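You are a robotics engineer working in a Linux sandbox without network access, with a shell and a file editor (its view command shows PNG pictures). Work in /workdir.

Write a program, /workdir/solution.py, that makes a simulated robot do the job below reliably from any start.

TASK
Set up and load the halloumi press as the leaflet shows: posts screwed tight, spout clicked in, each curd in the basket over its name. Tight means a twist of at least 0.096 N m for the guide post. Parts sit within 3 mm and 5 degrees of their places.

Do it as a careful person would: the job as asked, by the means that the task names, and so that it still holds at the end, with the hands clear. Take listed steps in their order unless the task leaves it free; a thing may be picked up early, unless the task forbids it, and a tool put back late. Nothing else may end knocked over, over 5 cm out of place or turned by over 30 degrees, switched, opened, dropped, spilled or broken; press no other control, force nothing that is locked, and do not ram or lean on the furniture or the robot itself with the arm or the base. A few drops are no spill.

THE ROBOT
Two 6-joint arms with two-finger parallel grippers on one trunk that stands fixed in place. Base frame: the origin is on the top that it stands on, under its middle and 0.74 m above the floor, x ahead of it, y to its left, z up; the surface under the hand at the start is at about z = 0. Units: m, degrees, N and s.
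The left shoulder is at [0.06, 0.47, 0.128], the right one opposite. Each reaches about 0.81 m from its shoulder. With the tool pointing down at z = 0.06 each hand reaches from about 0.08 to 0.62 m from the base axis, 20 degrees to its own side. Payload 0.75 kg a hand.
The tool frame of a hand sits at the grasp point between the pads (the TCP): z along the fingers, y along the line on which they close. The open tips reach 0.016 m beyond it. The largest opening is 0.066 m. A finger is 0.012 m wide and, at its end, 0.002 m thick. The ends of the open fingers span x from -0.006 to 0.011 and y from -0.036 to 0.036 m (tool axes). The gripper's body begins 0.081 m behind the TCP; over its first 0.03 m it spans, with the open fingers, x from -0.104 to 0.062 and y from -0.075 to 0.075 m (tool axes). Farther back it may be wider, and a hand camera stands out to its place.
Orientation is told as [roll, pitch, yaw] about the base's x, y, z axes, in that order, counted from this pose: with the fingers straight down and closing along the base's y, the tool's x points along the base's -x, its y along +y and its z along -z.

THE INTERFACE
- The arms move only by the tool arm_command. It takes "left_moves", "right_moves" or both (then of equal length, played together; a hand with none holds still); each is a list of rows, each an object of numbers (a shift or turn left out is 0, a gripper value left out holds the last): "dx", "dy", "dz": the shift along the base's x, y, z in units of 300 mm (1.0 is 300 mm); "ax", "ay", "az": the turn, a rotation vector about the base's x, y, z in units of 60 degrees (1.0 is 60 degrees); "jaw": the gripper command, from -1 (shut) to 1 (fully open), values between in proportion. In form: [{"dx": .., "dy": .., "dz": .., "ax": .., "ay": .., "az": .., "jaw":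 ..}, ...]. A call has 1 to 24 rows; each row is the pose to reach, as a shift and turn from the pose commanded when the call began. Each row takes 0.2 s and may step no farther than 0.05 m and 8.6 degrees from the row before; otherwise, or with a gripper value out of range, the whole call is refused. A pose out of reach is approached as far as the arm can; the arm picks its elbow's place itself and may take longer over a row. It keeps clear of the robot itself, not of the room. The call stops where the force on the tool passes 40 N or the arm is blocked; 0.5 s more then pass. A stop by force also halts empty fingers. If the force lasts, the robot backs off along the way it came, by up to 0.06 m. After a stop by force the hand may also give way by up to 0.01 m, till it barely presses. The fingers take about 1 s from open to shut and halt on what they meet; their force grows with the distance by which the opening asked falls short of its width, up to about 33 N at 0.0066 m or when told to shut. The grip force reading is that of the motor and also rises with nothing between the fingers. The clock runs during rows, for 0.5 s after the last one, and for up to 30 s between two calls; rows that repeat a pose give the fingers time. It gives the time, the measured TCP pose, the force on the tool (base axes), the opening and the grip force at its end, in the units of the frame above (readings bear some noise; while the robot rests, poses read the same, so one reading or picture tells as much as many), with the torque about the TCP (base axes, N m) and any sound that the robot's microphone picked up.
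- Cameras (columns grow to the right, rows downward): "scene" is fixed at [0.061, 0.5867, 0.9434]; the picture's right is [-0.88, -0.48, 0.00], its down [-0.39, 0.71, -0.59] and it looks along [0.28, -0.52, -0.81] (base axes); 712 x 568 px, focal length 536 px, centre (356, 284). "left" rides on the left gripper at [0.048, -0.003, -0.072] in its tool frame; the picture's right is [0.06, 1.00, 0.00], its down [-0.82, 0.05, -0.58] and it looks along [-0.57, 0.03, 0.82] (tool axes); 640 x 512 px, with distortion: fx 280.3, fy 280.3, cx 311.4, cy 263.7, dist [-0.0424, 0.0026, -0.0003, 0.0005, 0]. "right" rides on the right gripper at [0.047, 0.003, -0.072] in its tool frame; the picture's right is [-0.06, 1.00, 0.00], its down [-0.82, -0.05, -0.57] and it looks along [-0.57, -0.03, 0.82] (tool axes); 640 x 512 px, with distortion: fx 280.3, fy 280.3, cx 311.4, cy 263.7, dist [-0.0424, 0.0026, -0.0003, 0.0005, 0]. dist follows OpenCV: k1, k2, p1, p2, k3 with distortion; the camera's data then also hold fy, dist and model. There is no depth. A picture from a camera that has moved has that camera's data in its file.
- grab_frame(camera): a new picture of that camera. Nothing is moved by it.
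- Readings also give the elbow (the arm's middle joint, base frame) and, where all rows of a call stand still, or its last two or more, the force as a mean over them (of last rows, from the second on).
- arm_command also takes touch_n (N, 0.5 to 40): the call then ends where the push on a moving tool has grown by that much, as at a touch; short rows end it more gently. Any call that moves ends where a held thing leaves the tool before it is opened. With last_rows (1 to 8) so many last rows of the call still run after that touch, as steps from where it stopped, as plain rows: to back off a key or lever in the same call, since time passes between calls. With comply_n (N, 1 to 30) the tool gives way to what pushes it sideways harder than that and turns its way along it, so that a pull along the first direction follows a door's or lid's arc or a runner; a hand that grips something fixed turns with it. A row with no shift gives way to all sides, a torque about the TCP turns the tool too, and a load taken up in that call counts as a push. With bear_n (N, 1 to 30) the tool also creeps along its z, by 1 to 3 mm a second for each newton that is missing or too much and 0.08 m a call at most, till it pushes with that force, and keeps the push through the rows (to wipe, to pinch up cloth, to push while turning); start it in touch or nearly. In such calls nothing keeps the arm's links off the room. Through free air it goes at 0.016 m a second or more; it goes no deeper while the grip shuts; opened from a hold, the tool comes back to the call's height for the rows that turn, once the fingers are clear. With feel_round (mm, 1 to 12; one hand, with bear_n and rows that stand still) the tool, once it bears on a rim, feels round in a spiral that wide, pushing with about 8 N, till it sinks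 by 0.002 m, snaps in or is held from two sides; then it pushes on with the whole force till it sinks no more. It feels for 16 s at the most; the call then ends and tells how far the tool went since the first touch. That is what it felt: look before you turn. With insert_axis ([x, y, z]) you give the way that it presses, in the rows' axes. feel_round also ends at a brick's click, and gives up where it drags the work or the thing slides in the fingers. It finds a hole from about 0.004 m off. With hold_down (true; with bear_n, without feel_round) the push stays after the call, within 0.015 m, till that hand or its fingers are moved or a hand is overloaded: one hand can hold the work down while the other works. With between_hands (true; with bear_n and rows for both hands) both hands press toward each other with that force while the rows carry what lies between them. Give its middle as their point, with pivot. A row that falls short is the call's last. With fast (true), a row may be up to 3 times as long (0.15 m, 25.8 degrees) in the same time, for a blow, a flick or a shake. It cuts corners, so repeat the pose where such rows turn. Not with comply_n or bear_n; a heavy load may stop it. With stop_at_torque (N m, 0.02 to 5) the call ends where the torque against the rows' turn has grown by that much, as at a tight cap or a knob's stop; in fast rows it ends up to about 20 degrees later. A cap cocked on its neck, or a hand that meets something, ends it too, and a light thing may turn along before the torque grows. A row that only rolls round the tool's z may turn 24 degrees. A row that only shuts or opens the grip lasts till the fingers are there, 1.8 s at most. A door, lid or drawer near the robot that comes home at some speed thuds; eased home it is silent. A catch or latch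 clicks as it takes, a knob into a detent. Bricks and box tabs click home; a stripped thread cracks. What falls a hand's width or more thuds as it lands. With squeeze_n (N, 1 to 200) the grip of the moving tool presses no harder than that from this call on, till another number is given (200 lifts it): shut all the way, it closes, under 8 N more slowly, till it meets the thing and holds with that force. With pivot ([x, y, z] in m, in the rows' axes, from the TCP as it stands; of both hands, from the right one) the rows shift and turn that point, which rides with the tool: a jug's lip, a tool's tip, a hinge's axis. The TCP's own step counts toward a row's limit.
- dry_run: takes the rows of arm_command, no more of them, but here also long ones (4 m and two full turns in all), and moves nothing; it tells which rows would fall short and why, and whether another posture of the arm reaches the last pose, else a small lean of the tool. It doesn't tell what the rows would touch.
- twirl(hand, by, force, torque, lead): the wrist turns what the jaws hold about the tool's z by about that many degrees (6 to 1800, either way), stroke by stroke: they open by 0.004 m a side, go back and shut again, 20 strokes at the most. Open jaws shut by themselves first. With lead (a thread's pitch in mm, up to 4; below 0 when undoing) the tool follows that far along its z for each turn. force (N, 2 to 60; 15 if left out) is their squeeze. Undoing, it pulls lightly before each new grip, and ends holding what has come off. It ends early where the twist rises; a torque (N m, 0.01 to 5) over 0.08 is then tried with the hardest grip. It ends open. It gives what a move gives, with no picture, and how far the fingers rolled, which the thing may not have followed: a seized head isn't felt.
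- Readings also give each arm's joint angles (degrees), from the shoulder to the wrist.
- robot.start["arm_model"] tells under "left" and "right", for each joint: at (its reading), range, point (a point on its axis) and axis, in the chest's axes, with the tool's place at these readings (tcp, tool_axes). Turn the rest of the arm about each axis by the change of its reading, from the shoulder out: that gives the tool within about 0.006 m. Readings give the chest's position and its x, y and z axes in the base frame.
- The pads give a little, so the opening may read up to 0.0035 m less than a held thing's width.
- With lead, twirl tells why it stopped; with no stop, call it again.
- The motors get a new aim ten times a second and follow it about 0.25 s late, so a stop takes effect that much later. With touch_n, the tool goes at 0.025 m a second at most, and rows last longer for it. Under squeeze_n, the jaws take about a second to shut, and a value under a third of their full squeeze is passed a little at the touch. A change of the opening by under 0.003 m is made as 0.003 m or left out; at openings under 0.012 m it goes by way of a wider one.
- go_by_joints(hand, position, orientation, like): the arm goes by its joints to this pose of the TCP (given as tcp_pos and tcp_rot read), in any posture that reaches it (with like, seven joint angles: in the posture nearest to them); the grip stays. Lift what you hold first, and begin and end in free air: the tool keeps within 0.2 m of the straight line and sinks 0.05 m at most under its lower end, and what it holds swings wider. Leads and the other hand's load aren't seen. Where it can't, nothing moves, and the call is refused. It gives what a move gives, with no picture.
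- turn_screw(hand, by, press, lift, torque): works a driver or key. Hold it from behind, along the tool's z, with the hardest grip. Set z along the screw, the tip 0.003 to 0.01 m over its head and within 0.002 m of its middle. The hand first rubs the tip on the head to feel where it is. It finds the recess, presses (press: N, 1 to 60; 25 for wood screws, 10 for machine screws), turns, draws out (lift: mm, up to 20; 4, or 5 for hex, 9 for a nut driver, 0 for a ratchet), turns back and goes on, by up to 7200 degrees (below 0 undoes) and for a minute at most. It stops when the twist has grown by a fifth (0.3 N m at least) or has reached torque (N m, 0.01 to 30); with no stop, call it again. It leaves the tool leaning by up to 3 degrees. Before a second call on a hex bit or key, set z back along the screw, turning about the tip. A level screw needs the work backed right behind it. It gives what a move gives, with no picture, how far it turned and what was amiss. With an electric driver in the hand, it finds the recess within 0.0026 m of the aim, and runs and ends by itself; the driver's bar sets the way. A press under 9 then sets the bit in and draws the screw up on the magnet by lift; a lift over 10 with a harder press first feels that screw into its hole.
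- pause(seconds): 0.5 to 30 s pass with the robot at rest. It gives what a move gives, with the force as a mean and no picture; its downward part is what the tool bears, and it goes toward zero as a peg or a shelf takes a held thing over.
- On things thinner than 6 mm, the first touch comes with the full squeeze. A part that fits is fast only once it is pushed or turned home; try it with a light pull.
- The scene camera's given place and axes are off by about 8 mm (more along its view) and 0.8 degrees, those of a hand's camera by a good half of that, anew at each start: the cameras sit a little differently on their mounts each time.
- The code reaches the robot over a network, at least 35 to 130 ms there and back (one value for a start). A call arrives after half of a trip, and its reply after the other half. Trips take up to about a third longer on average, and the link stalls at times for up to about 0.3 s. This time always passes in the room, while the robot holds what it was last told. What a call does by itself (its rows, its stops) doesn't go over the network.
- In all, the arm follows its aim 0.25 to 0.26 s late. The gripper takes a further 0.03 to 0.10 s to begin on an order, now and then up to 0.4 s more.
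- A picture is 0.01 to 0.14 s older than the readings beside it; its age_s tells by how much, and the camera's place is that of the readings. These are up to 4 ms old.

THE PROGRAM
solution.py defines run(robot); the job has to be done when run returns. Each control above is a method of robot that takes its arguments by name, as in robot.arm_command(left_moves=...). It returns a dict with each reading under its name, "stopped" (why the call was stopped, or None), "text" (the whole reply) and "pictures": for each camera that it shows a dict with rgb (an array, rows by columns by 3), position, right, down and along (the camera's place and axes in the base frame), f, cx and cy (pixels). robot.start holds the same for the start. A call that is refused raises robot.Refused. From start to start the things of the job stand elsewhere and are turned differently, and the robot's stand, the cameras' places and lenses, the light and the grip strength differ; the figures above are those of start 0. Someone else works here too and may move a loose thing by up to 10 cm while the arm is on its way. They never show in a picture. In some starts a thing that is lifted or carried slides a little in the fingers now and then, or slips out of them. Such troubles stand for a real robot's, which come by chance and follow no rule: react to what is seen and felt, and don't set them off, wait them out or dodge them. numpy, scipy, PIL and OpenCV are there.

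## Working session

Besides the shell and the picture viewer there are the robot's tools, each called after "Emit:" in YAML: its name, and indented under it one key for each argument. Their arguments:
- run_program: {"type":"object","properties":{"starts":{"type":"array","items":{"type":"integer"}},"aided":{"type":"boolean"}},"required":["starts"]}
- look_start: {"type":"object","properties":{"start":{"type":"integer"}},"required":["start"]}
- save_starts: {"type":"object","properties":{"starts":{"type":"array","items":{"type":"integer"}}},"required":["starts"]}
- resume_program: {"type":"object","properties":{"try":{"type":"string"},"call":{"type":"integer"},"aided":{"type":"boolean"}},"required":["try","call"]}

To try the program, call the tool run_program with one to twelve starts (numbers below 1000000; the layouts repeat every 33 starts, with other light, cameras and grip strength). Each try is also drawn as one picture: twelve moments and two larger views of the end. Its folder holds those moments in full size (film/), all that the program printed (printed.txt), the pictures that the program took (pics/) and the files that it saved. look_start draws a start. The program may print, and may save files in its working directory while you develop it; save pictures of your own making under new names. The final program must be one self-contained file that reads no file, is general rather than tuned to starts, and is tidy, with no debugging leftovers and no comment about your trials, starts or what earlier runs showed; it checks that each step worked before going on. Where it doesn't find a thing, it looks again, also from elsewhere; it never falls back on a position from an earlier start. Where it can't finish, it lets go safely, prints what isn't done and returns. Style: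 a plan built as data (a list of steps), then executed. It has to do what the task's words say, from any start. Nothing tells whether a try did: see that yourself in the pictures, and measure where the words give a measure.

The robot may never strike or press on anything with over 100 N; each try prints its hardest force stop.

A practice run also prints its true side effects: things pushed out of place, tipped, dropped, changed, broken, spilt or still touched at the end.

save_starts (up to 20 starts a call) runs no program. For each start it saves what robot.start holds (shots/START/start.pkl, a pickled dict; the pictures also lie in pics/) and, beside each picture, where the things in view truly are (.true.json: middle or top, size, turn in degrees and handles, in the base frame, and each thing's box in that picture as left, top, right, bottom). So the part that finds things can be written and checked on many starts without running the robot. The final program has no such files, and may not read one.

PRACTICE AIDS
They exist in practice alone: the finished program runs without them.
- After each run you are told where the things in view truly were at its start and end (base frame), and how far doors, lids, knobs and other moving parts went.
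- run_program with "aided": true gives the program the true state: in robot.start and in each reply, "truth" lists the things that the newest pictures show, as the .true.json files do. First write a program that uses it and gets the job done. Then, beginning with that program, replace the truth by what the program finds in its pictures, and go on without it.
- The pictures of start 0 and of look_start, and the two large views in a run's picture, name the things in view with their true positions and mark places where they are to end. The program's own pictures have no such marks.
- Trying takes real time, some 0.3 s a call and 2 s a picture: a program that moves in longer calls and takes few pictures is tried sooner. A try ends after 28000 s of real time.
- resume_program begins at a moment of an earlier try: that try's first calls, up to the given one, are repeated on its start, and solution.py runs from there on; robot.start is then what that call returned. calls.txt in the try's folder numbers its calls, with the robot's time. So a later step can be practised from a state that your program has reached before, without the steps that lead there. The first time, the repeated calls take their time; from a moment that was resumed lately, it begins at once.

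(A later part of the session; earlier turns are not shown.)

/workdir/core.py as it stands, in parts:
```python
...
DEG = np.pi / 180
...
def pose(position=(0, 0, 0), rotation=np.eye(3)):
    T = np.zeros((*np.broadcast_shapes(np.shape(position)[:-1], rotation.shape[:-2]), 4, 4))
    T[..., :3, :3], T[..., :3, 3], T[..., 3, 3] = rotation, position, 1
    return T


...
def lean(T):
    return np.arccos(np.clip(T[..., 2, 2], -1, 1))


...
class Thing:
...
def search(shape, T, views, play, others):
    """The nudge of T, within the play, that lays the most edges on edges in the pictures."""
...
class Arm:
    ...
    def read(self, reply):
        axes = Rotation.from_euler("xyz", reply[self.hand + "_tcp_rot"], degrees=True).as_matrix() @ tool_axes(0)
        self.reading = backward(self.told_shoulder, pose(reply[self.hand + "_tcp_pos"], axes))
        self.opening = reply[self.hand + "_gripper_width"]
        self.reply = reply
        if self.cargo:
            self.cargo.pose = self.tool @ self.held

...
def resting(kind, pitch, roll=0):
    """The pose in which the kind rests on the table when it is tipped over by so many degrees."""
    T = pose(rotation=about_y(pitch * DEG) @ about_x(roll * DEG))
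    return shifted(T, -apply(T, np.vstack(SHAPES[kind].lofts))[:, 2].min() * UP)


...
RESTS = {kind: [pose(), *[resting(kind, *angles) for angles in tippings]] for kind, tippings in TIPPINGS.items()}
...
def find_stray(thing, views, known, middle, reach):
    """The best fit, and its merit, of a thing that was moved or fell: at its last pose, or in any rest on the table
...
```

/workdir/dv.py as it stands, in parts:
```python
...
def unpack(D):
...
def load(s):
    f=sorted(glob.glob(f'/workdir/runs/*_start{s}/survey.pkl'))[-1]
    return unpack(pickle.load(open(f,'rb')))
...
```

```bash
cd /workdir && cat lg.sh && ls runs/036_start166 | head -20 && cat runs/036_start166/printed.txt | head -20 && wc -l runs/036_start166/log.txt && grep -v "settle\|lower\|inch" runs/036_start166/log.txt | cut -c1-200 | head -150
```

```text
lg () 
{ 
    awk -v a=$2 -v b=$3 '{n=substr($1,2)+0; if(n>=a&&n<=b)print}' runs/$1/log.txt | awk '{$1=$1};1' | cut -c1-230
}
calls.txt
drives.pkl
film
film.png
fits.pkl
log.txt
ov
pics
printed.txt
solution.py
stray_0164.pkl
stray_0192.pkl
stray_0218.pkl
stray_0239.pkl
stray_0257.pkl
stray_0300.pkl
stray_0316.pkl
stray_0341.pkl
stray_0360.pkl
stray_0378.pkl
[121] TROUBLE step 0 the left arm was stopped: stopped in row 12 (left hand): the held thing left the tool; the commanded pose is now the measured one
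[265] TROUBLE step 0 the post isn't where it was
[722] TROUBLE step 0 the fingers didn't close on the post
[1198] GIVEN UP 0 a post isn't found
117 runs/036_start166/log.txt
[56] calibrated 0.16
[56]     level board found 0.86 moved [ 0.6  0.  -1.1  0.  -0.  -0. ]
[56]   -- locate_board
[66]     locate_board board found 0.88 moved [ 0.  -0.2  0.9  0.  -0.   0.1]
[66]     locate_board board found 0.88 moved [-0. -0. -0.  0. -0. -0.]
[76] {99: 'plain', 33: 'mint', -33: 'plain', -99: 'chilli'} [('plain', False), ('plain', False), ('mint', False), ('chilli', False)]
[76] === STEP 0 post
[76] SAVED 
[82]     sight post found 0.97 moved [ 0.  -0.8  0.7 -0.   0.  -0. ]
[82]       merit 1.00
[85]     sight post found 0.94 moved [ 0.1 -0.2  0.8 -0.   0.  -0. ]
[85]       merit 0.96
[88]     grip w 16.8 f 32.7 F [1.9 0.2 0.6] M [0.08, 0.03, 0.0]
[90]     fit_in_hand post found 0.95 moved [-0.1  0.5  0.7 -0.1  0.   0.2]
[96]     fit_in_hand post found 0.91 moved [ 0.7 -0.1  2.2 -0.2  1.9  0.3]
[111]     sight post found 0.91 moved [-1.4  0.5 -0.9 -0.  -0.   0. ]
[111]       merit 0.77
[114]     sight post found 0.89 moved [ 0.4 -0.2  0.5  0.  -0.   0. ]
[114]       merit 0.72
[116]     grip w 16.8 f 33.3 F [-1.3 -0.8 -0.8] M [-0.05, -0.08, 0.09]
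[118]     fit_in_hand post found 0.96 moved [-0.8  0.8 -0.8  0.9  0.4 -0.3]
[118]     clarity 14.7
[121]    BALK left stopped in row 12 (left hand): the held thing left the tool; the commanded pose is now the measured one q [-37.8  12.9  82.8   9.2  75.6 -42.5] tcp [437.8 216.1 181.7] w 0.0 f 25.7 
[121]    !! stopped in row 12 (left hand): the held thing left the tool; the commanded pose is now the measured one
[121] TROUBLE step 0 the left arm was stopped: stopped in row 12 (left hand): the held thing left the tool; the commanded pose is now the measured one
[121]   -- free_hands
[124]   -- locate_board
[136]     locate_board board found 0.81 moved [ 0.   0.1  0.3 -0.  -0.  -0. ]
[136]     locate_board board found 0.82 moved [-0.   0.1  0.  -0.  -0.  -0. ]
[136]   -- find_again post
[164]     stray post reach 0.20 merit 0.32 [469.2 314.7  64.7] lean 5
[192]     stray post reach 0.20 merit 0.31 [355.5 201.7  68. ] lean 5
[218]     stray post reach 0.20 merit 0.26 [537.1 179.    8.1] lean 89
[239]     stray post reach 0.20 merit 0.39 [428.4 148.6 100.9] lean 105
[257]     stray post reach 0.10 merit 0.64 [399.8 225.1  26.5] lean 96
[257]     find_again basket found 0.91 moved [ 0.3  0.4  1.2 -0.  -0.   0. ]
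[257]       merit 1.04
[265]     sight post found 0.19 moved [ 0.5 -0.3  0.1 -0.  -0.  -0. ]
[265]       merit 0.17
[265] TROUBLE step 0 the post isn't where it was
[265]   -- free_hands
[265]   -- locate_board
[275]     locate_board board found 0.89 moved [-0.   0.1 -0.2  0.  -0.   0. ]
[275]     locate_board board found 0.89 moved [-0.  -0.1 -0.   0.  -0.   0. ]
[275]   -- find_again post
[300]     stray post reach 0.20 merit 0.40 [423.5 140.6  20. ] lean 91
[316]     stray post reach 0.10 merit 0.34 [423.3 168.6 102.4] lean 100
[341]     stray post reach 0.20 merit 0.33 [494.3 183.5  99.2] lean 97
[360]     stray post reach 0.20 merit 0.43 [397.  230.3  22.1] lean 90
[378]     stray post reach 0.10 merit 0.31 [406.6 205.4  17.5] lean 86
[392]     stray post reach 0.20 merit 0.36 [314.  284.5  68.6] lean 19
[408]     stray post reach 0.10 merit 0.26 [353.3 203.9  60. ] lean 10
[434]     stray post reach 0.20 merit 0.32 [519.9 105.9  96.9] lean 94
[454]     stray post reach 0.20 merit 0.30 [522.1 625.8  14.1] lean 97
[474]     stray post reach 0.20 merit 0.31 [392.7 228.   23.5] lean 90
[499]     stray post reach 0.20 merit 0.44 [ 811.8 -138.3   11.1] lean 85
[523]     stray post reach 0.10 merit 0.32 [ 804.2 -113.6   11.9] lean 92
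[546]     stray post reach 0.20 merit 0.24 [336.8 653.7  18.7] lean 96
[567]     stray post reach 0.20 merit 0.28 [552.7 314.   75.9] lean 10
[585]     stray post reach 0.20 merit 0.43 [432.8 -98.5  69.1] lean 8
[601]     stray post reach 0.10 merit 0.30 [437.8 -68.6  24.3] lean 80
[616]     stray post reach 0.20 merit 0.30 [392.7 227.4  32. ] lean 99
[637]     stray post reach 0.20 merit 0.39 [399.9 231.7  22.8] lean 110
[652]     stray post reach 0.10 merit 0.57 [405.7 192.5  27.8] lean 92
[673]     stray post reach 0.20 merit 0.24 [ 389.2 -329.7   77.5] lean 13
[691]     stray post reach 0.20 merit 0.20 [ 226.6 -457.3    4.9] lean 83
[709]     stray post reach 0.20 merit 0.22 [ 627.3 -363.6   76.3] lean 8
[715]     sight post found 0.49 moved [-0.1  2.5  0.6 -0.  -0.   2.6]
[715]       merit 0.55
[719]     sight post found 0.52 moved [ 2.2 -0.   1.8  0.   0.   0.1]
[719]       merit 0.50
[722]     grip w 10.8 f 32.9 F [-0.6  0.9 -0.3] M [-0.02, 0.04, -0.1]
[722] TROUBLE step 0 the fingers didn't close on the post
[722]   -- free_hands
[725]   -- locate_board
[736]     locate_board board found 0.89 moved [-0.2 -0.3 -0.   0.  -0.  -0.1]
[736]     locate_board board found 0.89 moved [-0. -0. -0.  0. -0. -0.]
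[736]   -- find_again post
[757]     stray post reach 0.20 merit 0.57 [407.5 194.3  26.2] lean 86
[776]     stray post reach 0.10 merit 0.38 [408.5 194.3  25.1] lean 88
[801]     stray post reach 0.20 merit 0.39 [395.9 165.   20.2] lean 79
[815]     stray post reach 0.10 merit 0.37 [422.9 111.1  97.4] lean 79
[837]     stray post reach 0.20 merit 0.39 [431.7 107.  107.3] lean 80
[856]     stray post reach 0.10 merit 0.26 [513.4 111.2 106.7] lean 82
[882]     stray post reach 0.20 merit 0.32 [808.5 217.2  11.8] lean 90
[898]     stray post reach 0.20 merit 0.43 [404.1 199.   31.2] lean 108
[915]     stray post reach 0.10 merit 0.34 [403.8 192.2  32.6] lean 118
[937]     stray post reach 0.20 merit 0.32 [522.4 625.9  13.6] lean 98
[966]     stray post reach 0.20 merit 0.43 [ 800.7 -136.4   26.2] lean 82
[988]     stray post reach 0.10 merit 0.28 [ 804.4 -109.8   11.7] lean 90
[1010]     stray post reach 0.20 merit 0.27 [74.1 85.9 25.4] lean 93
[1032]     stray post reach 0.20 merit 0.27 [660.7 561.8  23.8] lean 90
[1054]     stray post reach 0.20 merit 0.24 [338.3 655.   17.6] lean 95
[1071]     stray post reach 0.20 merit 0.49 [410.1 187.6  27.3] lean 102
[1084]     stray post reach 0.10 merit 0.34 [404.9 181.6  27.4] lean 90
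[1106]     stray post reach 0.20 merit 0.46 [407.7 189.3  29.8] lean 105
[1124]     stray post reach 0.10 merit 0.44 [492.8 179.2 106.6] lean 93
[1140]     stray post reach 0.20 merit 0.31 [ 334.5 -309.2   21.6] lean 86
[1161]     stray post reach 0.20 merit 0.18 [ 466.  -691.    72.2] lean 15
[1180]     stray post reach 0.20 merit 0.27 [ 798.5 -353.1    8. ] lean 92
[1198]     stray post reach 0.20 merit 0.22 [ 226.3 -449.7    7.3] lean 85
[1198] GIVEN UP 0 a post isn't found
[1198]   -- stand_down
[1198]   -- free_hands
[1198]   -- free_hands
```

View /workdir/runs/036_start166/film.png

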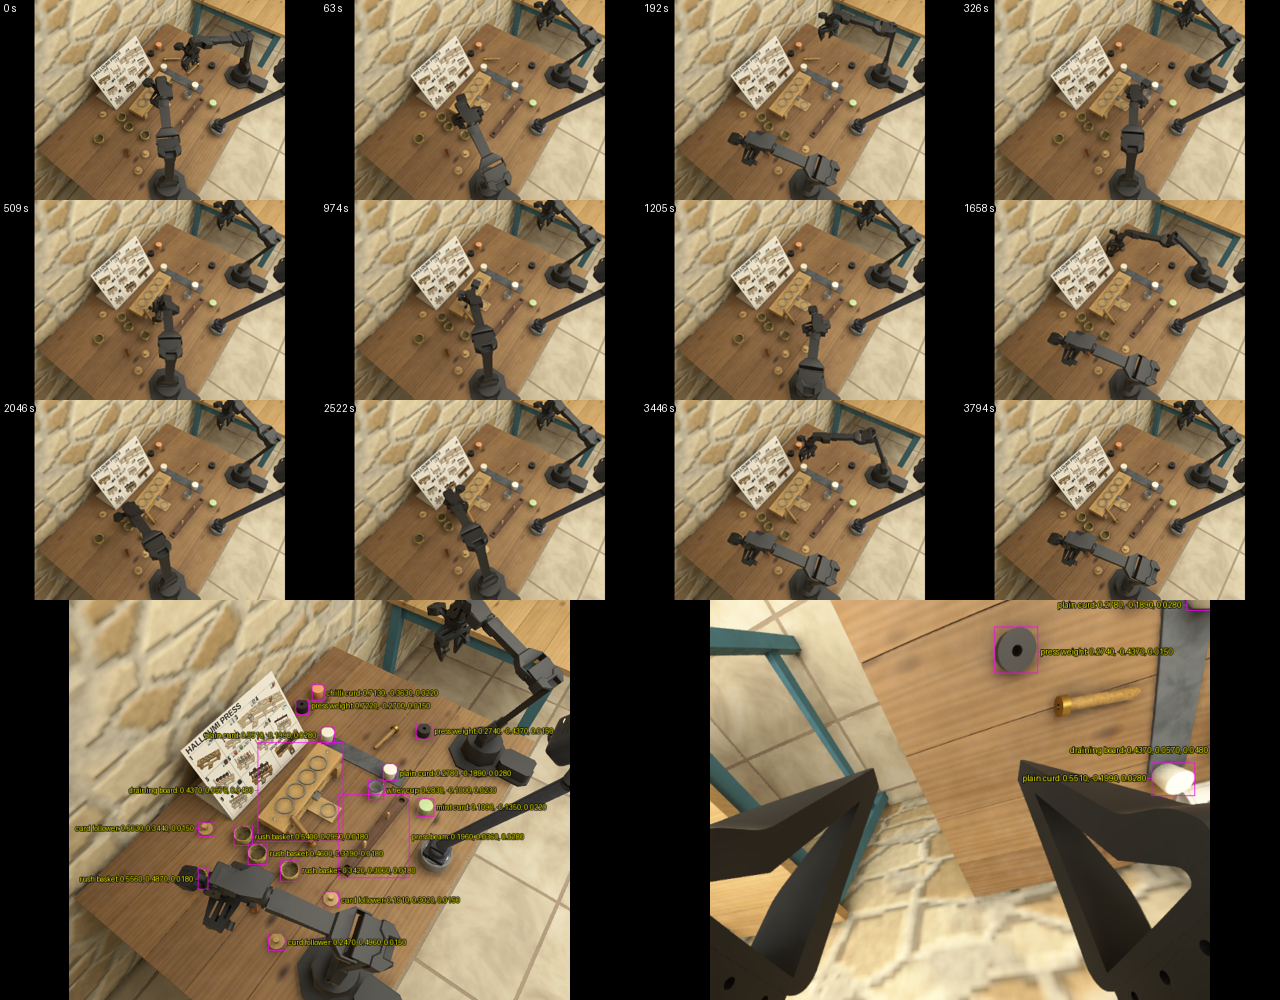

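```bash
cd /workdir && ls runs/036_start166/ov | grep -i "stray\|sight" | awk 'NR<=70' | tr '\n' ' '; echo; cat mont.py; cat t_fol.py | head -30
```

```text
0082_post_sight.jpg 0085_post_sight.jpg 0111_post_sight.jpg 0114_post_sight.jpg 0164_post_stray_140.jpg 0192_post_stray_192.jpg 0218_post_stray_218.jpg 0239_post_stray_227.jpg 0257_post_stray_246.jpg 0265_post_sight.jpg 0300_post_stray_279.jpg 0316_post_stray_305.jpg 0341_post_stray_332.jpg 0360_post_stray_349.jpg 0378_post_stray_378.jpg 0392_post_stray_389.jpg 0408_post_stray_399.jpg 0434_post_stray_421.jpg 0454_post_stray_454.jpg 0474_post_stray_471.jpg 0499_post_stray_499.jpg 0523_post_stray_523.jpg 0546_post_stray_533.jpg 0567_post_stray_565.jpg 0585_post_stray_573.jpg 0601_post_stray_601.jpg 0616_post_stray_616.jpg 0637_post_stray_630.jpg 0652_post_stray_641.jpg 0673_post_stray_673.jpg 0691_post_stray_682.jpg 0709_post_stray_700.jpg 0715_post_sight.jpg 0719_post_sight.jpg 0757_post_stray_741.jpg 0776_post_stray_770.jpg 0801_post_stray_801.jpg 0815_post_stray_811.jpg 0837_post_stray_826.jpg 0856_post_stray_844.jpg 0882_post_stray_863.jpg 0898_post_stray_895.jpg 0915_post_stray_909.jpg 0937_post_stray_937.jpg 0966_post_stray_966.jpg 0988_post_stray_982.jpg 1010_post_stray_1007.jpg 1032_post_stray_1030.jpg 1054_post_stray_1041.jpg 1071_post_stray_1057.jpg 1084_post_stray_1078.jpg 1106_post_stray_1099.jpg 1124_post_stray_1110.jpg 1140_post_stray_1127.jpg 1161_post_stray_1148.jpg 1180_post_stray_1171.jpg 1198_post_stray_1189.jpg 
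import sys, cv2, numpy as np
def mont(files,out,cols=3,scale=1.0,rot=False,label=True):
    ims=[]
    for f in files:
        im=cv2.imread(f) if isinstance(f,str) else f
        if rot: im=cv2.rotate(im,cv2.ROTATE_180)
        if scale!=1: im=cv2.resize(im,None,fx=scale,fy=scale,interpolation=cv2.INTER_CUBIC if scale>1 else cv2.INTER_AREA)
        if label and isinstance(f,str):
            cv2.putText(im,f.split('/')[-1][:-4],(4,16),0,0.55,(0,0,0),3); cv2.putText(im,f.split('/')[-1][:-4],(4,16),0,0.55,(255,255,0),1)
        ims.append(im)
    H=max(i.shape[0] for i in ims); W=max(i.shape[1] for i in ims)
    rows=(len(ims)+cols-1)//cols
    m=np.zeros((rows*H,min(cols,len(ims))*W,3),np.uint8)
    for k,i in enumerate(ims): m[k//cols*H:k//cols*H+i.shape[0],k%cols*W:k%cols*W+i.shape[1]]=i
    cv2.imwrite(out,m)
if __name__=='__main__':
    a=sys.argv
    mont(a[5:],a[1],int(a[2]),float(a[3]),a[4]=='1')
from dv import *
from t_land import fits
import sys
@functools.cache
def picmap(name):
    calls=[int(l.split()[0]) for l in open(f'runs/{name}/calls.txt') if 'grab_frame' in l]
    pics=sorted(glob.glob(f'runs/{name}/pics/*.png'),key=lambda f:int(f.split('/')[-1].split('_')[0]))[3:]
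    return dict(zip(calls,pics))
def views_of(name,r,arms):
    V=[]
    for v in r['views']:
        w=pic_view(arms,picmap(name)[v['call']],v['opening']); w.stand_at(v['tool']); V.append(w)
    return V
def arms_of(name):
    D=pickle.load(open(f'runs/{name}/survey.pkl','rb')); arms=[]
    for h in HANDS:
        a=Arm.__new__(Arm); a.__dict__.update(D['arms'][h]); arms.append(a)
    return arms
if __name__=='__main__':
    ims=[]
    for name,n in (('030_start25',1445),('030_start22',1280),('030_start29',1200),('030_start30',1180)):
        arms=arms_of(name); r=min([r for r in fits(name) if r['kind']=='follower' and r['caller']=='fit_in_hand'],key=lambda r:abs(r['n']-n))
        v=views_of(name,r,arms)[0]
        ims.append(overlay(v,[(SHAPES['follower'],r['U'])],5,80))
    mont(ims,'v/a.png',2)
```

```bash
cd /workdir && cat x_dev.py; grep -n "^12[0-3]\b\|^ *12[0-3][ :.]" runs/036_start166/calls.txt | cut -c1-300 | head
```

```text
# ---- dev harness
import pickle, os, re, time, copy, traceback
np.set_printoptions(precision=1,suppress=True,linewidth=190)
START=int(re.search(r'start(\d+)',os.getcwd()).group(1)) if 'start' in os.getcwd() else -1
RUN=os.path.basename(os.getcwd())
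S6=np.repeat([1e3,1/DEG],3)
class Counted:
    def __init__(s,robot,n=0): s.__dict__.update(r=robot,n=n,start=robot.start,Refused=robot.Refused)
    def __getattr__(s,k):
        f=getattr(s.r,k)
        def g(*a,**kw):
            s.__dict__['n']+=1; return f(*a,**kw)
        return g
ROBOT=None
def say(*a):
    with open('log.txt','a') as f: print('[%d]'%ROBOT.n,*a,file=f)
def shout(*a): say(*a); print('[%d]'%ROBOT.n,*a,flush=True)
def armstate(a): return {k:v for k,v in a.__dict__.items() if k not in('robot','reply','cargo','view')}
def save(shop,label=''):
    os.makedirs('/workdir/state',exist_ok=True)
    d=dict(arms=[armstate(a) for a in shop.arms],things=[dict(t.__dict__) for t in shop.things],extra=dict(names=shop.names,carried=None,busy=None),parts={PLAN.index(k):shop.things.index(v) for k,v in shop.parts.items()},seated=[PLAN.index(k) for k in shop.seated])
    pickle.dump(d,open(f'/workdir/state/{RUN}_{ROBOT.n}.pkl','wb')); say('SAVED',label)
def restore(robot,run,n):
    global ROBOT
    ROBOT=Counted(robot,n); d=pickle.load(open(f'/workdir/state/{run}_{n}.pkl','rb'))
    shop=Workshop.__new__(Workshop); shop.arms=[]; shop.__dict__.update(d['extra'])
    for s in d['arms']:
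        a=Arm.__new__(Arm); a.__dict__.update(s); a.cargo=None; a.robot=ROBOT; a.read(robot.start); shop.arms.append(a)
    shop.things=[Thing(**t) for t in d['things']]; shop.parts={PLAN[k]:shop.things[v] for k,v in d['parts'].items()}
    shop.seated={PLAN[k] for k in d['seated']}
    return shop
def fresh(robot):
    global ROBOT
    ROBOT=Counted(robot); return Workshop(ROBOT)
def overlay(v,items,name,others=()):
    P=[v.project(apply(T,s.points[v.outline(s,T,others)])) for s,T in items]
    A=np.vstack(P) if sum(map(len,P)) else np.array([[320,256.]])
    half=int(np.clip(np.ptp(A,axis=0).max()/2+35,90,256)); c=(A.min(0)+A.max(0))/2
    x0=int(np.clip(c[0]-half,0,640-2*half)); y0=int(np.clip(c[1]-half,0,512-2*half)); scale=260/half
    im=cv2.resize(v.rgb[y0:y0+2*half,x0:x0+2*half,::-1],(520,520),interpolation=cv2.INTER_CUBIC)
    for p in P:
        for u in (p-[x0,y0]+.5)*scale-.5: cv2.circle(im,(int(round(u[0]*8)),int(round(u[1]*8))),5,(255,255,0),-1,cv2.LINE_AA,3)
    os.makedirs('ov',exist_ok=True); cv2.imwrite(f'ov/{name}.jpg',cv2.rotate(im,cv2.ROTATE_180))
_look=Arm.look
def look(a):
    v=_look(a); v.call=ROBOT.n; return v
Arm.look=look
_best=best_fit
def best_fit(shape,T,views,doubt,plays,others):
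    U,found=_best(shape,T,views,doubt,plays,others)
    kind=([k for k,s in SHAPES.items() if s is shape]+['board'])[0]; st=traceback.extract_stack()
    caller=[f.name for f in st[:-1] if f.name not in('refit','board_shift','<genexpr>','<listcomp>')][-1]
    d=twist_between(T,U); A=views[0].tool[:3,:3] if caller=='fit_in_hand' else np.eye(3)
    c=shape.centre if kind!='board' else apply(inverse(T),np.mean([v.tool[:3,3] for v in views],0))
    say('   ',caller,kind,'found %.2f'%found,'moved',np.r_[(apply(U,c)-apply(T,c))@A,d[3:]@A]*S6)
    with open('fits.pkl','ab') as f: pickle.dump(dict(n=ROBOT.n,caller=caller,kind=kind,T=T,U=U,found=found,doubt=doubt,plays=plays,views=[dict(call=v.call,hand=v.arm.hand,tool=v.tool,pose=v.pose,opening=v.opening) for v in views],others=[(o.kind,o.pose) for o in others]),f)
    for i,v in enumerate(views[-2:]): overlay(v,[(shape,U)],'%04d_%s_%s%s'%(ROBOT.n,kind,caller,'_%d'%v.call if caller in('measure','find_again','locate_board') else ''),others)
    return U,found
def state(a): return 'w %.1f f %.1f F %s M %s'%(a.opening*1e3,a.reply[a.hand+'_finger_force'],np.array(a.reply[a.hand+'_wrist_force']),a.reply[a.hand+'_moment'])
_send=Arm.send
def send(a,c,**o):
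    try: _send(a,c,**o)
    finally:
        for line in a.reply['text'].split('\n'):
            if line.strip() and not re.match('time:|(left|right)(_| joints allow)|chest |stops so far',line): say('   !!',line[:200])
Arm.send=send
_balk=Arm.balk
def balk(a,reason): say('   BALK',a.hand,reason,'q',a.q/DEG,'tcp',a.tool[:3,3]*1e3,state(a)); _balk(a,reason)
Arm.balk=balk
_grip=Arm.grip
def peek(a,kind,U,label):
    v=a.look(); T,f=_best(SHAPES[kind],U,[v],spread_of(1.5,1.5,.3,.5,.5,.1),[spread_of(3,3)],[])
    say('    peek',label,kind,'%.2f'%f,twist_between(U,T)*S6,state(a)); overlay(v,[(SHAPES[kind],U)],'%04d_%s_%s'%(ROBOT.n,kind,label)); return T
_let_go=Hands.let_go
PEEK=None
def let_go(s):
    global PEEK
    a=s.busy[0]; t=a.cargo
    PEEK=(t.kind,t.pose) if t is not None and t.kind in('curd','follower') and a.holding else None
    try: _let_go(s)
    finally:
        if PEEK: peek(a,*PEEK,'away')
        PEEK=None
Hands.let_go=let_go
def grip(a,o,*s,**k):
    if PEEK: peek(a,*PEEK,'held')
    _grip(a,o,*s,**k)
    if PEEK: peek(a,*PEEK,'open')
    if o==0: say('    grip',state(a))
Arm.grip=grip
_settle=Arm.settle
def settle(a,T,tip,*r,**k):
    m0=a.miss(T,tip); n=ROBOT.n; TRACE.clear()
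    try: _settle(a,T,tip,*r,**k)
    finally: say('    settle',m0[:3]*1e3,'->',a.miss(T,tip)*S6,'in',ROBOT.n-n,*(['trace',np.array(TRACE)[:,:3].ravel()*1e3] if len(TRACE)>4 else []))
Arm.settle=settle
_lower=Hands.lower
def lower(s,a,T,way,foot,end,arc):
    n=ROBOT.n; TRACE.clear(); g=_lower(s,a,T,way,foot,end,arc); say('    lower to %.0f: %.1f'%(end*1e3,g*1e3),'lateral',np.array(TRACE)[:,:2].ravel()*1e3 if TRACE else '','z',np.array(TRACE)[:,2]*1e3 if TRACE else '','rot',a.miss(T,foot)[3:]/DEG,state(a)); return g
TRACE=[]; _inch=Arm.inch
def inch(a,T,tip,arc,free=True): _inch(a,T,tip,arc,free); TRACE.append(a.miss(T,tip))
Arm.inch=inch
Hands.lower=lower
_clarity=Table.clarity
def clarity(s,a,T):
    c=_clarity(s,a,T)
    if traceback.extract_stack()[-2].name=='bring': say('    clarity %.1f'%c)
    return c
Table.clarity=clarity
_sfa=Hands.sight_from_aside
def sight_from_aside(s,a,hover):
    r=_sfa(s,a,hover); say('    ASIDE',a.cargo.kind,twist_between(hover,a.tool)*S6,'clarity %.1f'%_clarity(s,a,a.tool)); return r
Hands.sight_from_aside=sight_from_aside
def describe(t,leg): say(t.kind,t.flavour,t.centre*1e3,leg.arm.hand,'tilt %.0f/%.0f'%(lean(-t.pose@leg.grasp.tool)/DEG,lean(-leg.target@leg.grasp.tool)/DEG),'pinch',apply(leg.grasp.tool,leg.grasp.pinch)*1e3,'cost %.1f'%leg.cost,'->',leg.target[:3,3]*1e3,'final' if leg.final else '')
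def dump(arms,views,name,**more):
    A={a.hand:armstate(a) for a in arms}
    V=[{**v.__dict__,'arm':v.arm.hand,'colour':None,'rgb':cv2.imencode('.png',v.rgb)[1]} for v in views]
    pickle.dump(dict(arms=A,views=V,**more),open(name,'wb'))
_calibrate=calibrate
def calibrate(arms,views):
    e=_calibrate(arms,views); say('calibrated %.2f'%e); dump(arms,views,'survey.pkl'); return e
_take=Hands.take
def take(s,t,leg): describe(t,leg); _take(s,t,leg)
Hands.take=take
_drive=Arm.drive
def drive(a,T,free=True,relax=True):
    q0,c0,f0=a.q,a.command,a.friction
    _drive(a,T,free,relax)
    with open('drives.pkl','ab') as f: pickle.dump(dict(n=ROBOT.n,hand=a.hand,q0=q0,c0=c0,T=T[-2:],rows=len(T),q1=a.q,c1=a.command,f=f0,free=free,relax=relax,load=a.load,offsets=a.offsets,caller=traceback.extract_stack()[-2].name),f)
    if not relax: say('    stroke Mz %.2f'%a.twist,'w %.1f'%(a.opening*1e3),'off',a.miss(a.tool_at(T[-1]),STROKE_PINCH)[:3]*1e3)
    elif a.load<0: say('    press',a.load,a.miss(a.tool_at(T[-1]),STROKE_PINCH)*S6,state(a))
Arm.drive=drive
_merit=merit_of
def merit_of(t,found,views,others):
    m=_merit(t,found,views,others)
    if traceback.extract_stack()[-2].name=='refit': say('      merit %.2f'%m)
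    return m
_measure=Workshop.measure
def measure(s,step,count):
    r=_measure(s,step,count); t=s.parts[step]; m=inverse(step.place(s.board))@t.pose
    say('    PLACE',t.kind,np.r_[apply(m,t.shape.centre)-t.shape.centre,turn_of(m[:3,:3])]*S6,'misfit %.2f'%r,'board',s.board.pose[:2,3]*1e3,'%.2f'%(heading(s.board.pose)/DEG)); return r
Workshop.measure=measure
_fit=Workshop.fit
def fit(s,step,tol):
    try: _fit(s,step,tol)
    except Trouble as e: shout('TROUBLE step',PLAN.index(step),e); raise
Workshop.fit=fit
for _n in ('free_hands','locate_board','find_again','set_down','stand_down','make_room'):
    def _w(s,*a,_f=getattr(Workshop,_n),_n=_n):
        say('  --',_n,*[t.kind for t in a if hasattr(t,'kind')])
        try: _f(s,*a)
        except Trouble as e: shout('  FAILED',_n,e); raise
    setattr(Workshop,_n,_w)
def work(shop,steps):
    try:
        for i in steps:
            step=PLAN[i]; say('=== STEP',i,step.kind,'friction',*[np.round(a.friction/DEG,2).tolist() for a in shop.arms]); save(shop)
            shop.complete(step)
        save(shop); shout('DONE')
    except (Trouble,Defeat) as e: shout('GIVEN UP',i,e)
    finally: shop.stand_down()
120:120 347.9 s arm_command
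121:121 351.3 s arm_command
122:122 352.3 s arm_command
123:123 354.6 s arm_command
```

```bash
cd /workdir && O=runs/036_start166/ov; python3 mont.py v/a.png 3 1 0 $O/0118_post_fit_in_hand.jpg $O/0257_post_stray_246.jpg $O/0265_post_sight.jpg $O/0652_post_stray_641.jpg $O/0719_post_sight.jpg $O/0776_post_stray_770.jpg
```

```text
(no output)
```

View /workdir/v/a.png

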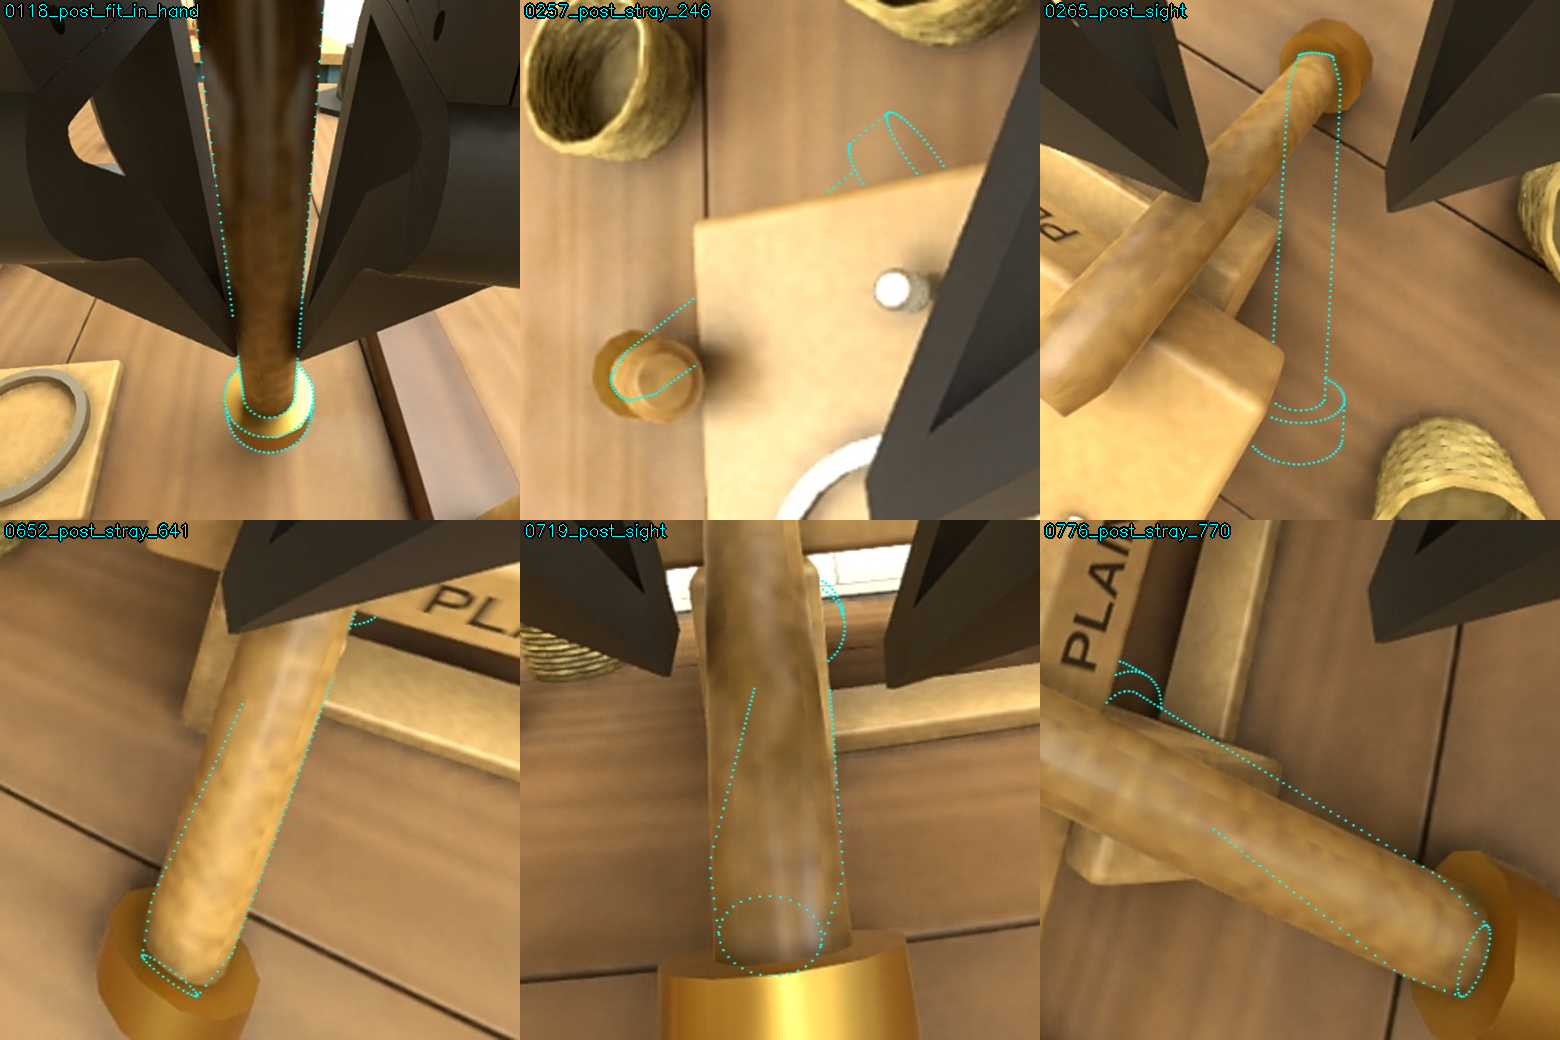

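```bash
cd /workdir && cat dv.py; ls t_*.py | tr '\n' ' '; grep -l stray t_*.py; ls runs/*/stray_*.pkl | wc -l; ls runs/*/stray_*.pkl | cut -d/ -f2 | uniq -c | tr '\n' ' '
```

```text
import pickle, types, json, glob, time
from core import *
import core
np.set_printoptions(precision=2,suppress=True,linewidth=170)
def unpack(D):
    arms={}
    for h,d in D['arms'].items():
        a=Arm.__new__(Arm); a.__dict__.update(d); arms[h]=a
    views=[]
    for d in D['views']:
        v=View.__new__(View); v.__dict__.update(d); v.arm=arms[d['arm']]; v.rgb=cv2.imdecode(d['rgb'],1)
        v.colour=cv2.GaussianBlur(v.rgb.astype(np.float32),(0,0),0.6)@OPPONENT.T; v.locate(); views.append(v)
    return arms,views
def load(s):
    f=sorted(glob.glob(f'/workdir/runs/*_start{s}/survey.pkl'))[-1]
    return unpack(pickle.load(open(f,'rb')))
def truth(s):
    out={}
    for f in glob.glob(f'/workdir/shots/{s%33}/pics/*.true.json'):
        d=json.load(open(f))
        for t in (d if isinstance(d,list) else d.get('things',d)):
            p=t['centre']; out[(t['name'],tuple(np.round(p,2)))]=t
    return list(out.values())
def overlay(v,items,scale=3,half=None,others=(),flip=True,centre=None):
    P=[v.project(apply(T,s.points[v.outline(s,T,others)])) for s,T in items]
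    A=np.vstack(P) if sum(map(len,P)) else np.array([[320,256.]])
    if half is None: x0,y0,w,h=0,0,640,512
    else:
        c=(A.min(0)+A.max(0))/2 if centre is None else centre; x0=int(np.clip(c[0]-half,0,640-2*half)); y0=int(np.clip(c[1]-half,0,512-2*half)); w=h=2*half
    im=cv2.resize(v.rgb[y0:y0+h,x0:x0+w,::-1],None,fx=scale,fy=scale,interpolation=cv2.INTER_CUBIC)
    for p in P:
        for u in (p-[x0,y0]+.5)*scale-.5: cv2.circle(im,(int(round(u[0]*8)),int(round(u[1]*8))),7 if scale>1.4 else 3,(255,255,0),-1,cv2.LINE_AA,3)
    return cv2.rotate(im,cv2.ROTATE_180) if flip else im
from mont import mont
def state(run,n):
    d=pickle.load(open(f'/workdir/state/{run}_{n}.pkl','rb')); arms=[]
    for s in d['arms']:
        a=Arm.__new__(Arm); a.__dict__.update(s); arms.append(a)
    return arms,[Thing(**t) for t in d['things']]
def pic_view(arms,f,opening=0.066):
    j=json.load(open(f.replace('.png','.json'))); a=arms[0 if 'left' in f.split('/')[-1] else 1]
    j['rgb']=np.ascontiguousarray(cv2.imread(f)[:,:,::-1]); a.opening=opening
    return View(a,j,camera_pose(j))
t_78.py t_8.py t_82.py t_aft.py t_aim.py t_aim2.py t_bask.py t_brd.py t_brd2.py t_brd3.py t_cal.py t_cg.py t_col.py t_creep.py t_curd.py t_dbg.py t_det.py t_det2.py t_dr.py t_drv.py t_fail.py t_far.py t_find.py t_fol.py t_fol2.py t_fol3.py t_grip.py t_grip2.py t_hand.py t_hgt.py t_inhand.py t_kin.py t_lab.py t_land.py t_leaf.py t_lev.py t_lv2.py t_map.py t_mask.py t_mc.py t_mc2.py t_mos.py t_mv.py t_mz.py t_names.py t_open.py t_perch.py t_pl.py t_plan.py t_pop.py t_probe.py t_probe2.py t_right.py t_room.py t_rt.py t_same.py t_scale.py t_screw.py t_sf.py t_show.py t_sl.py t_sp.py t_sp2.py t_st2.py t_stat.py t_str.py t_stroke.py t_stud.py t_sv.py t_things.py t_tr2.py t_tru.py t_van.py t_wall.py t_why.py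 t_zb.py t_room.py
t_sf.py
t_st2.py
t_str.py
t_sv.py
337
     46 032_start1       1 032_start13       1 032_start18       7 032_start2       1 032_start24      33 032_start3       3 032_start4      25 032_start6      18 033_start34      25 033_start35      38 033_start36       4 033_start37       4 033_start39      10 033_start74       2 033_start76       2 033_start78       2 033_start80       4 034_start107       2 034_start112       2 034_start82       2 034_start83       7 034_start87       6 034_start94       8 034_start98       2 035_start109       2 035_start131       2 035_start132       2 035_start144       2 035_start82       2 035_start83      50 036_start166       2 036_start168       2 036_start169       2 036_start172       2 036_start176       2 036_start183       2 036_start187       4 036_start188       6 036_start191 
```

```bash
cd /workdir && cat t_str.py; cat > t_prop.py <<'E'
from dv import *
import sys
def get(f):
    D=pickle.load(open(f,'rb')); arms,views=unpack(D)
    return D,views,Thing(**D['thing']),[Thing(**k) for k in D['known']]
if __name__=='__main__':
    core.RESTS['post']=core.RESTS['post']+[resting('post',a) for a in map(float,sys.argv[1].split(','))]
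    for n in sys.argv[2:]:
        D,views,t,known=get(f'runs/036_start166/stray_{int(n):04d}.pkl'); t0=time.time()
        f,m=find_stray(t,views,known,D['middle'],D['reach'])
        print(n,'reach %.2f merit %.2f'%(D['reach'],m),f.pose[:3,3]*1e3,f.pose[:3,2],'lean %.0f'%(lean(f.pose)/DEG),'%.0fs'%(time.time()-t0),flush=True)
E
python3 t_prop.py 25,45,65 164 192 239 257 300 360 378 652 757 776
```

```text
# offline: fits of all stray dumps, cached
from dv import *
import sys
TRUE={1:[(130,None),(9999,(384,58,34))],2:[(119,(291,26,11)),(348,(321,6,32)),(433,(515,273,6)),(532,(226,400,17)),(616,(313,103,25)),(743,(453,-17,110))],
3:[(182,(725,-502,11)),(383,(304,-19,26)),(452,(226,-14,8)),(491,(285,-48,10)),(591,(505,58,102)),(9999,(503,196,28))],
4:[(89,(41,169,18)),(301,(394,-134,21)),(515,(332,-432,23))],
6:[(434,(246,229,20)),(637,(461,-34,112)),(967,(248,275,15)),(1026,(383,163,16)),(1133,(340,74,14)),(1186,(200,129,12)),(1535,(110,12,27)),(1716,(461,-122,15))]}
def cases():
    for s in TRUE:
        for f in sorted(glob.glob(f'runs/032_start{s}/stray_*.pkl')):
            n=int(f[-8:-4])
            if s==1 and n>560 and n!=790: continue
            t=next(p for m,p in TRUE[s] if n<=m)
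            yield s,n,f,None if t is None else np.array(t)*MM
def opened(f):
    D=pickle.load(open(f,'rb')); arms,views=unpack(D)
    return Thing(**D['thing']),views,[Thing(**k) for k in D['known']],D['middle']
if __name__=='__main__':
    out={}
    for s,n,f,t in cases():
        t0=time.time(); thing,views,known,middle=opened(f)
        fits=sorted(find_stray(thing,views,known,middle),key=lambda x:-x[1])
        out[s,n]=[(x.pose,m) for x,m in fits]
        print(s,n,thing.kind,'%.0fs'%(time.time()-t0),' '.join(('*' if t is not None and norm(x.centre-t)<.012 else '')+'%.2f'%m for x,m in fits[:7]),flush=True)
    pickle.dump(out,open('stray_fits.pkl','wb'))
164 reach 0.20 merit 1.04 [343.33 198.6   11.13] [ 0.64 -0.    0.77] lean 40 16s
192 reach 0.20 merit 0.70 [342.56 198.5   10.78] [ 0.67 -0.01  0.74] lean 42 14s
239 reach 0.20 merit 0.96 [343.21 198.83  11.15] [ 0.64 -0.    0.77] lean 40 12s
257 reach 0.10 merit 1.10 [342.96 198.48  11.  ] [0.64 0.   0.76] lean 40 11s
300 reach 0.20 merit 0.53 [343.95 198.37   9.56] [0.58 0.03 0.82] lean 35 14s
360 reach 0.20 merit 0.96 [343.2  198.97  11.17] [0.64 0.   0.77] lean 40 13s
378 reach 0.10 merit 0.60 [340.26 198.74   7.6 ] [0.64 0.   0.77] lean 40 8s
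652 reach 0.10 merit 0.80 [342.98 198.55  11.02] [0.65 0.   0.76] lean 40 8s
757 reach 0.20 merit 0.89 [344.16 203.26  10.33] [ 0.63 -0.16  0.76] lean 41 14s
776 reach 0.10 merit 0.70 [344.17 203.29  11.46] [ 0.64 -0.16  0.75] lean 41 9s
```

```bash
cd /workdir && cat > t_slips.py <<'E'
import glob,re
for d in sorted(glob.glob('runs/03[3-6]_start*')):
    if int(d.split('start')[1])<66: continue
    try: L=open(d+'/log.txt').read().split('\n')
    except: continue
    for i,l in enumerate(L):
        if 'BALK' in l and ('left the tool' in l or "in its fingers" in l):
            j=max(k for k in range(i) if ' tilt ' in L[k] and 'pinch' in L[k]); g=max(k for k in range(i) if 'grip w' in L[k])
            nxt=[x for x in L[i:i+80] if 'stray' in x][:2]
            f=lambda s:' '.join(s.split())
            print(d[5:],f(L[j])[:150]); print('     grip',L[g].split()[0],'slip',l.split()[0],f(re.search(r'tcp \[.*?\]',l).group(0)),'|',f(nxt[-1])[:90] if nxt else '')
E
python3 t_slips.py
```

```text
033_start74 [377] post [ 60.7 -195.7 13.4] right tilt 27/66 pinch [ 0. 0. 45.] cost 7.5 -> [ 491.8 -148.6 86. ] final
     grip [387] slip [388] tcp [ 65.4 -202. 49.1] | [449] stray post reach 0.10 merit 0.61 [ 49.4 -206.1 11. ] lean 94
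033_start74 [1416] curd plain [ 490.5 -233.5 27.3] right tilt 48/48 pinch [-0. 0. 43.] cost 8.8 -> [475.9 106.7 89.7] final
     grip [1427] slip [1430] tcp [ 500.7 -228.9 178.8] | [1497] stray curd reach 0.07 merit 0.78 [ 539.8 -217.3 29.9] lean 82
034_start107 [1425] beam [173.1 -39.5 27.5] left tilt 32/32 pinch [ 0. -66. 38.] cost 8.7 -> [483.1 6.5 164.4] final
     grip [1437] slip [1438] tcp [180.7 26.7 68.3] | [1496] stray beam reach 0.22 merit 0.63 [170.3 -36.7 28.6] lean 1
034_start87 [1126] curd chilli [ 492.4 -140.8 111.7] right tilt 24/24 pinch [ 0. 0. 42.5] cost 9.7 -> [ 492.1 -138.5 88.8] final
     grip [1136] slip [1137] tcp [ 484.8 -137. 193.8] | [1194] stray curd reach 0.07 merit 0.64 [ 492.1 -142.2 112.6] lean 10
034_start87 [1194] curd chilli [ 492.1 -142.2 112.6] right tilt 6/16 pinch [ 0. 0. 42.5] cost 12.0 -> [ 492.2 -138.6 89.1] final
     grip [1209] slip [1216] tcp [ 446.1 -174.4 284.3] | [1281] stray curd reach 0.20 merit 0.90 [ 271. -165.3 19.7] lean 83
034_start94 [161] post [165.5 85.6 13.3] left tilt 46/48 pinch [ 0. 0. 45.] cost 7.0 -> [486.8 226.8 86.7] final
     grip [175] slip [176] tcp [155.3 78.5 48.2] | [226] stray post reach 0.10 merit 0.68 [162.2 87.7 11.8] lean 94
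034_start94 [934] curd plain [ 371.8 -203.7 27.3] left tilt 48/48 pinch [-0. 0. 42.5] cost 10.5 -> [488.6 169. 90.3] final
     grip [951] slip [954] tcp [ 354.1 -169.6 198.9] | [1010] stray curd reach 0.07 merit 0.79 [ 410.9 -181.7 30.4] lean 85
034_start98 [737] curd plain [ 602.5 -476.3 22. ] right tilt 8/8 pinch [ 0. 0. 42.5] cost 4.4 -> [ 348.2 -142.7 90.4] final
     grip [751] slip [752] tcp [ 606.4 -476.7 82.9] | [792] stray curd reach 0.07 merit 1.05 [ 604.7 -473.7 21. ] lean 1
034_start98 [805] curd plain [ 604.7 -473.7 21. ] right tilt 9/8 pinch [ 0. 0. 42.5] cost 4.4 -> [ 347.9 -142.5 90.4] final
     grip [819] slip [823] tcp [ 547.9 -308. 156.7] | [867] stray curd reach 0.07 merit 1.01 [ 519. -387.3 21.3] lean 0
034_start98 [1014] curd plain [ 609.6 -333.7 22. ] right tilt 16/16 pinch [ 0. 0. 42.5] cost 4.7 -> [340.2 -11.5 90.2] final
     grip [1024] slip [1027] tcp [ 609.2 -342. 139.4] | [1067] stray curd reach 0.07 merit 1.06 [ 607.2 -337.7 21.8] lean 1
034_start98 [1138] curd chilli [ 444.1 -367.4 21.5] right tilt 32/32 pinch [ 0. 0. 42.5] cost 5.6 -> [336.7 54.2 89.4] final
     grip [1151] slip [1154] tcp [ 436.6 -374.7 113.6] | [1204] stray curd reach 0.07 merit 0.88 [ 419.2 -361. 21.4] lean 1
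036_start166 [104] post [270.4 56.3 63.6] left tilt 12/12 pinch [ 0. -0. 45.] cost 4.2 -> [466.6 215.7 86.9] final
     grip [116] slip [121] tcp [437.8 216.1 181.7] | [192] stray post reach 0.20 merit 0.31 [355.5 201.7 68. ] lean 5
036_start169 [705] curd plain [ 442.8 -236.2 26.4] right tilt 2/8 pinch [ 0. 0. 42.5] cost 9.5 -> [150. -50. 0.]
     grip [717] slip [718] tcp [ 439.7 -238.3 78.6] | [774] stray curd reach 0.07 merit 0.97 [ 439.4 -232.7 27.7] lean 18
036_start176 [679] curd plain [ 280.4 -176.8 22. ] left tilt 40/40 pinch [-0. 0. 42.5] cost 7.1 -> [471.6 250. 89.9] final
     grip [690] slip [691] tcp [ 281.1 -174.9 83.9] | [742] stray curd reach 0.07 merit 0.71 [ 292.5 -175.9 22.9] lean 1
036_start183 [740] curd plain [ 237.5 -144.7 27.3] left tilt 31/16 pinch [ 0. 0. 42.5] cost 5.7 -> [458.1 148.9 89.8] final
     grip [755] slip [761] tcp [398.5 83.4 201.5] | [819] stray curd reach 0.07 merit 0.92 [299.1 236.6 24.6] lean 180
036_start188 [926] curd chilli [ 370.8 -341.5 22. ] right tilt 0/0 pinch [ 0. 0. 42.5] cost 4.6 -> [ 377.4 -107.5 90.9] final
     grip [935] slip [939] tcp [ 313.5 -293.1 209.5] | [995] stray curd reach 0.07 merit 0.75 [ 315.8 -367.5 22.3] lean 83
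036_start188 [1506] weight [375.7 54.7 194.9] left tilt 24/24 pinch [-0. 0. 22.] cost 5.3 -> [376.2 57.4 179.1] final
     grip [1519] slip [1520] tcp [375.8 52.6 248.8] | [1579] stray weight reach 0.07 merit 0.76 [376.9 55.4 195.2] lean 1
036_start191 [947] curd mint [ 505.7 -296.4 22.7] right tilt 47/48 pinch [ 0. -0. 42.5] cost 8.0 -> [461.3 80.4 90.2] final
     grip [959] slip [962] tcp [ 517. -299.6 257.4] | [1008] stray curd reach 0.07 merit 0.99 [ 545.1 -292.7 22. ] lean 1
036_start191 [1160] curd chilli [ 202.3 -314.4 22. ] right tilt 0/0 pinch [ 0. 0. 42.5] cost 11.3 -> [ 315. -110. 0.]
     grip [1169] slip [1173] tcp [ 294.4 -161.7 137.7] | [1234] stray curd reach 0.07 merit 0.73 [ 267.8 -203.6 27.6] lean 1
```

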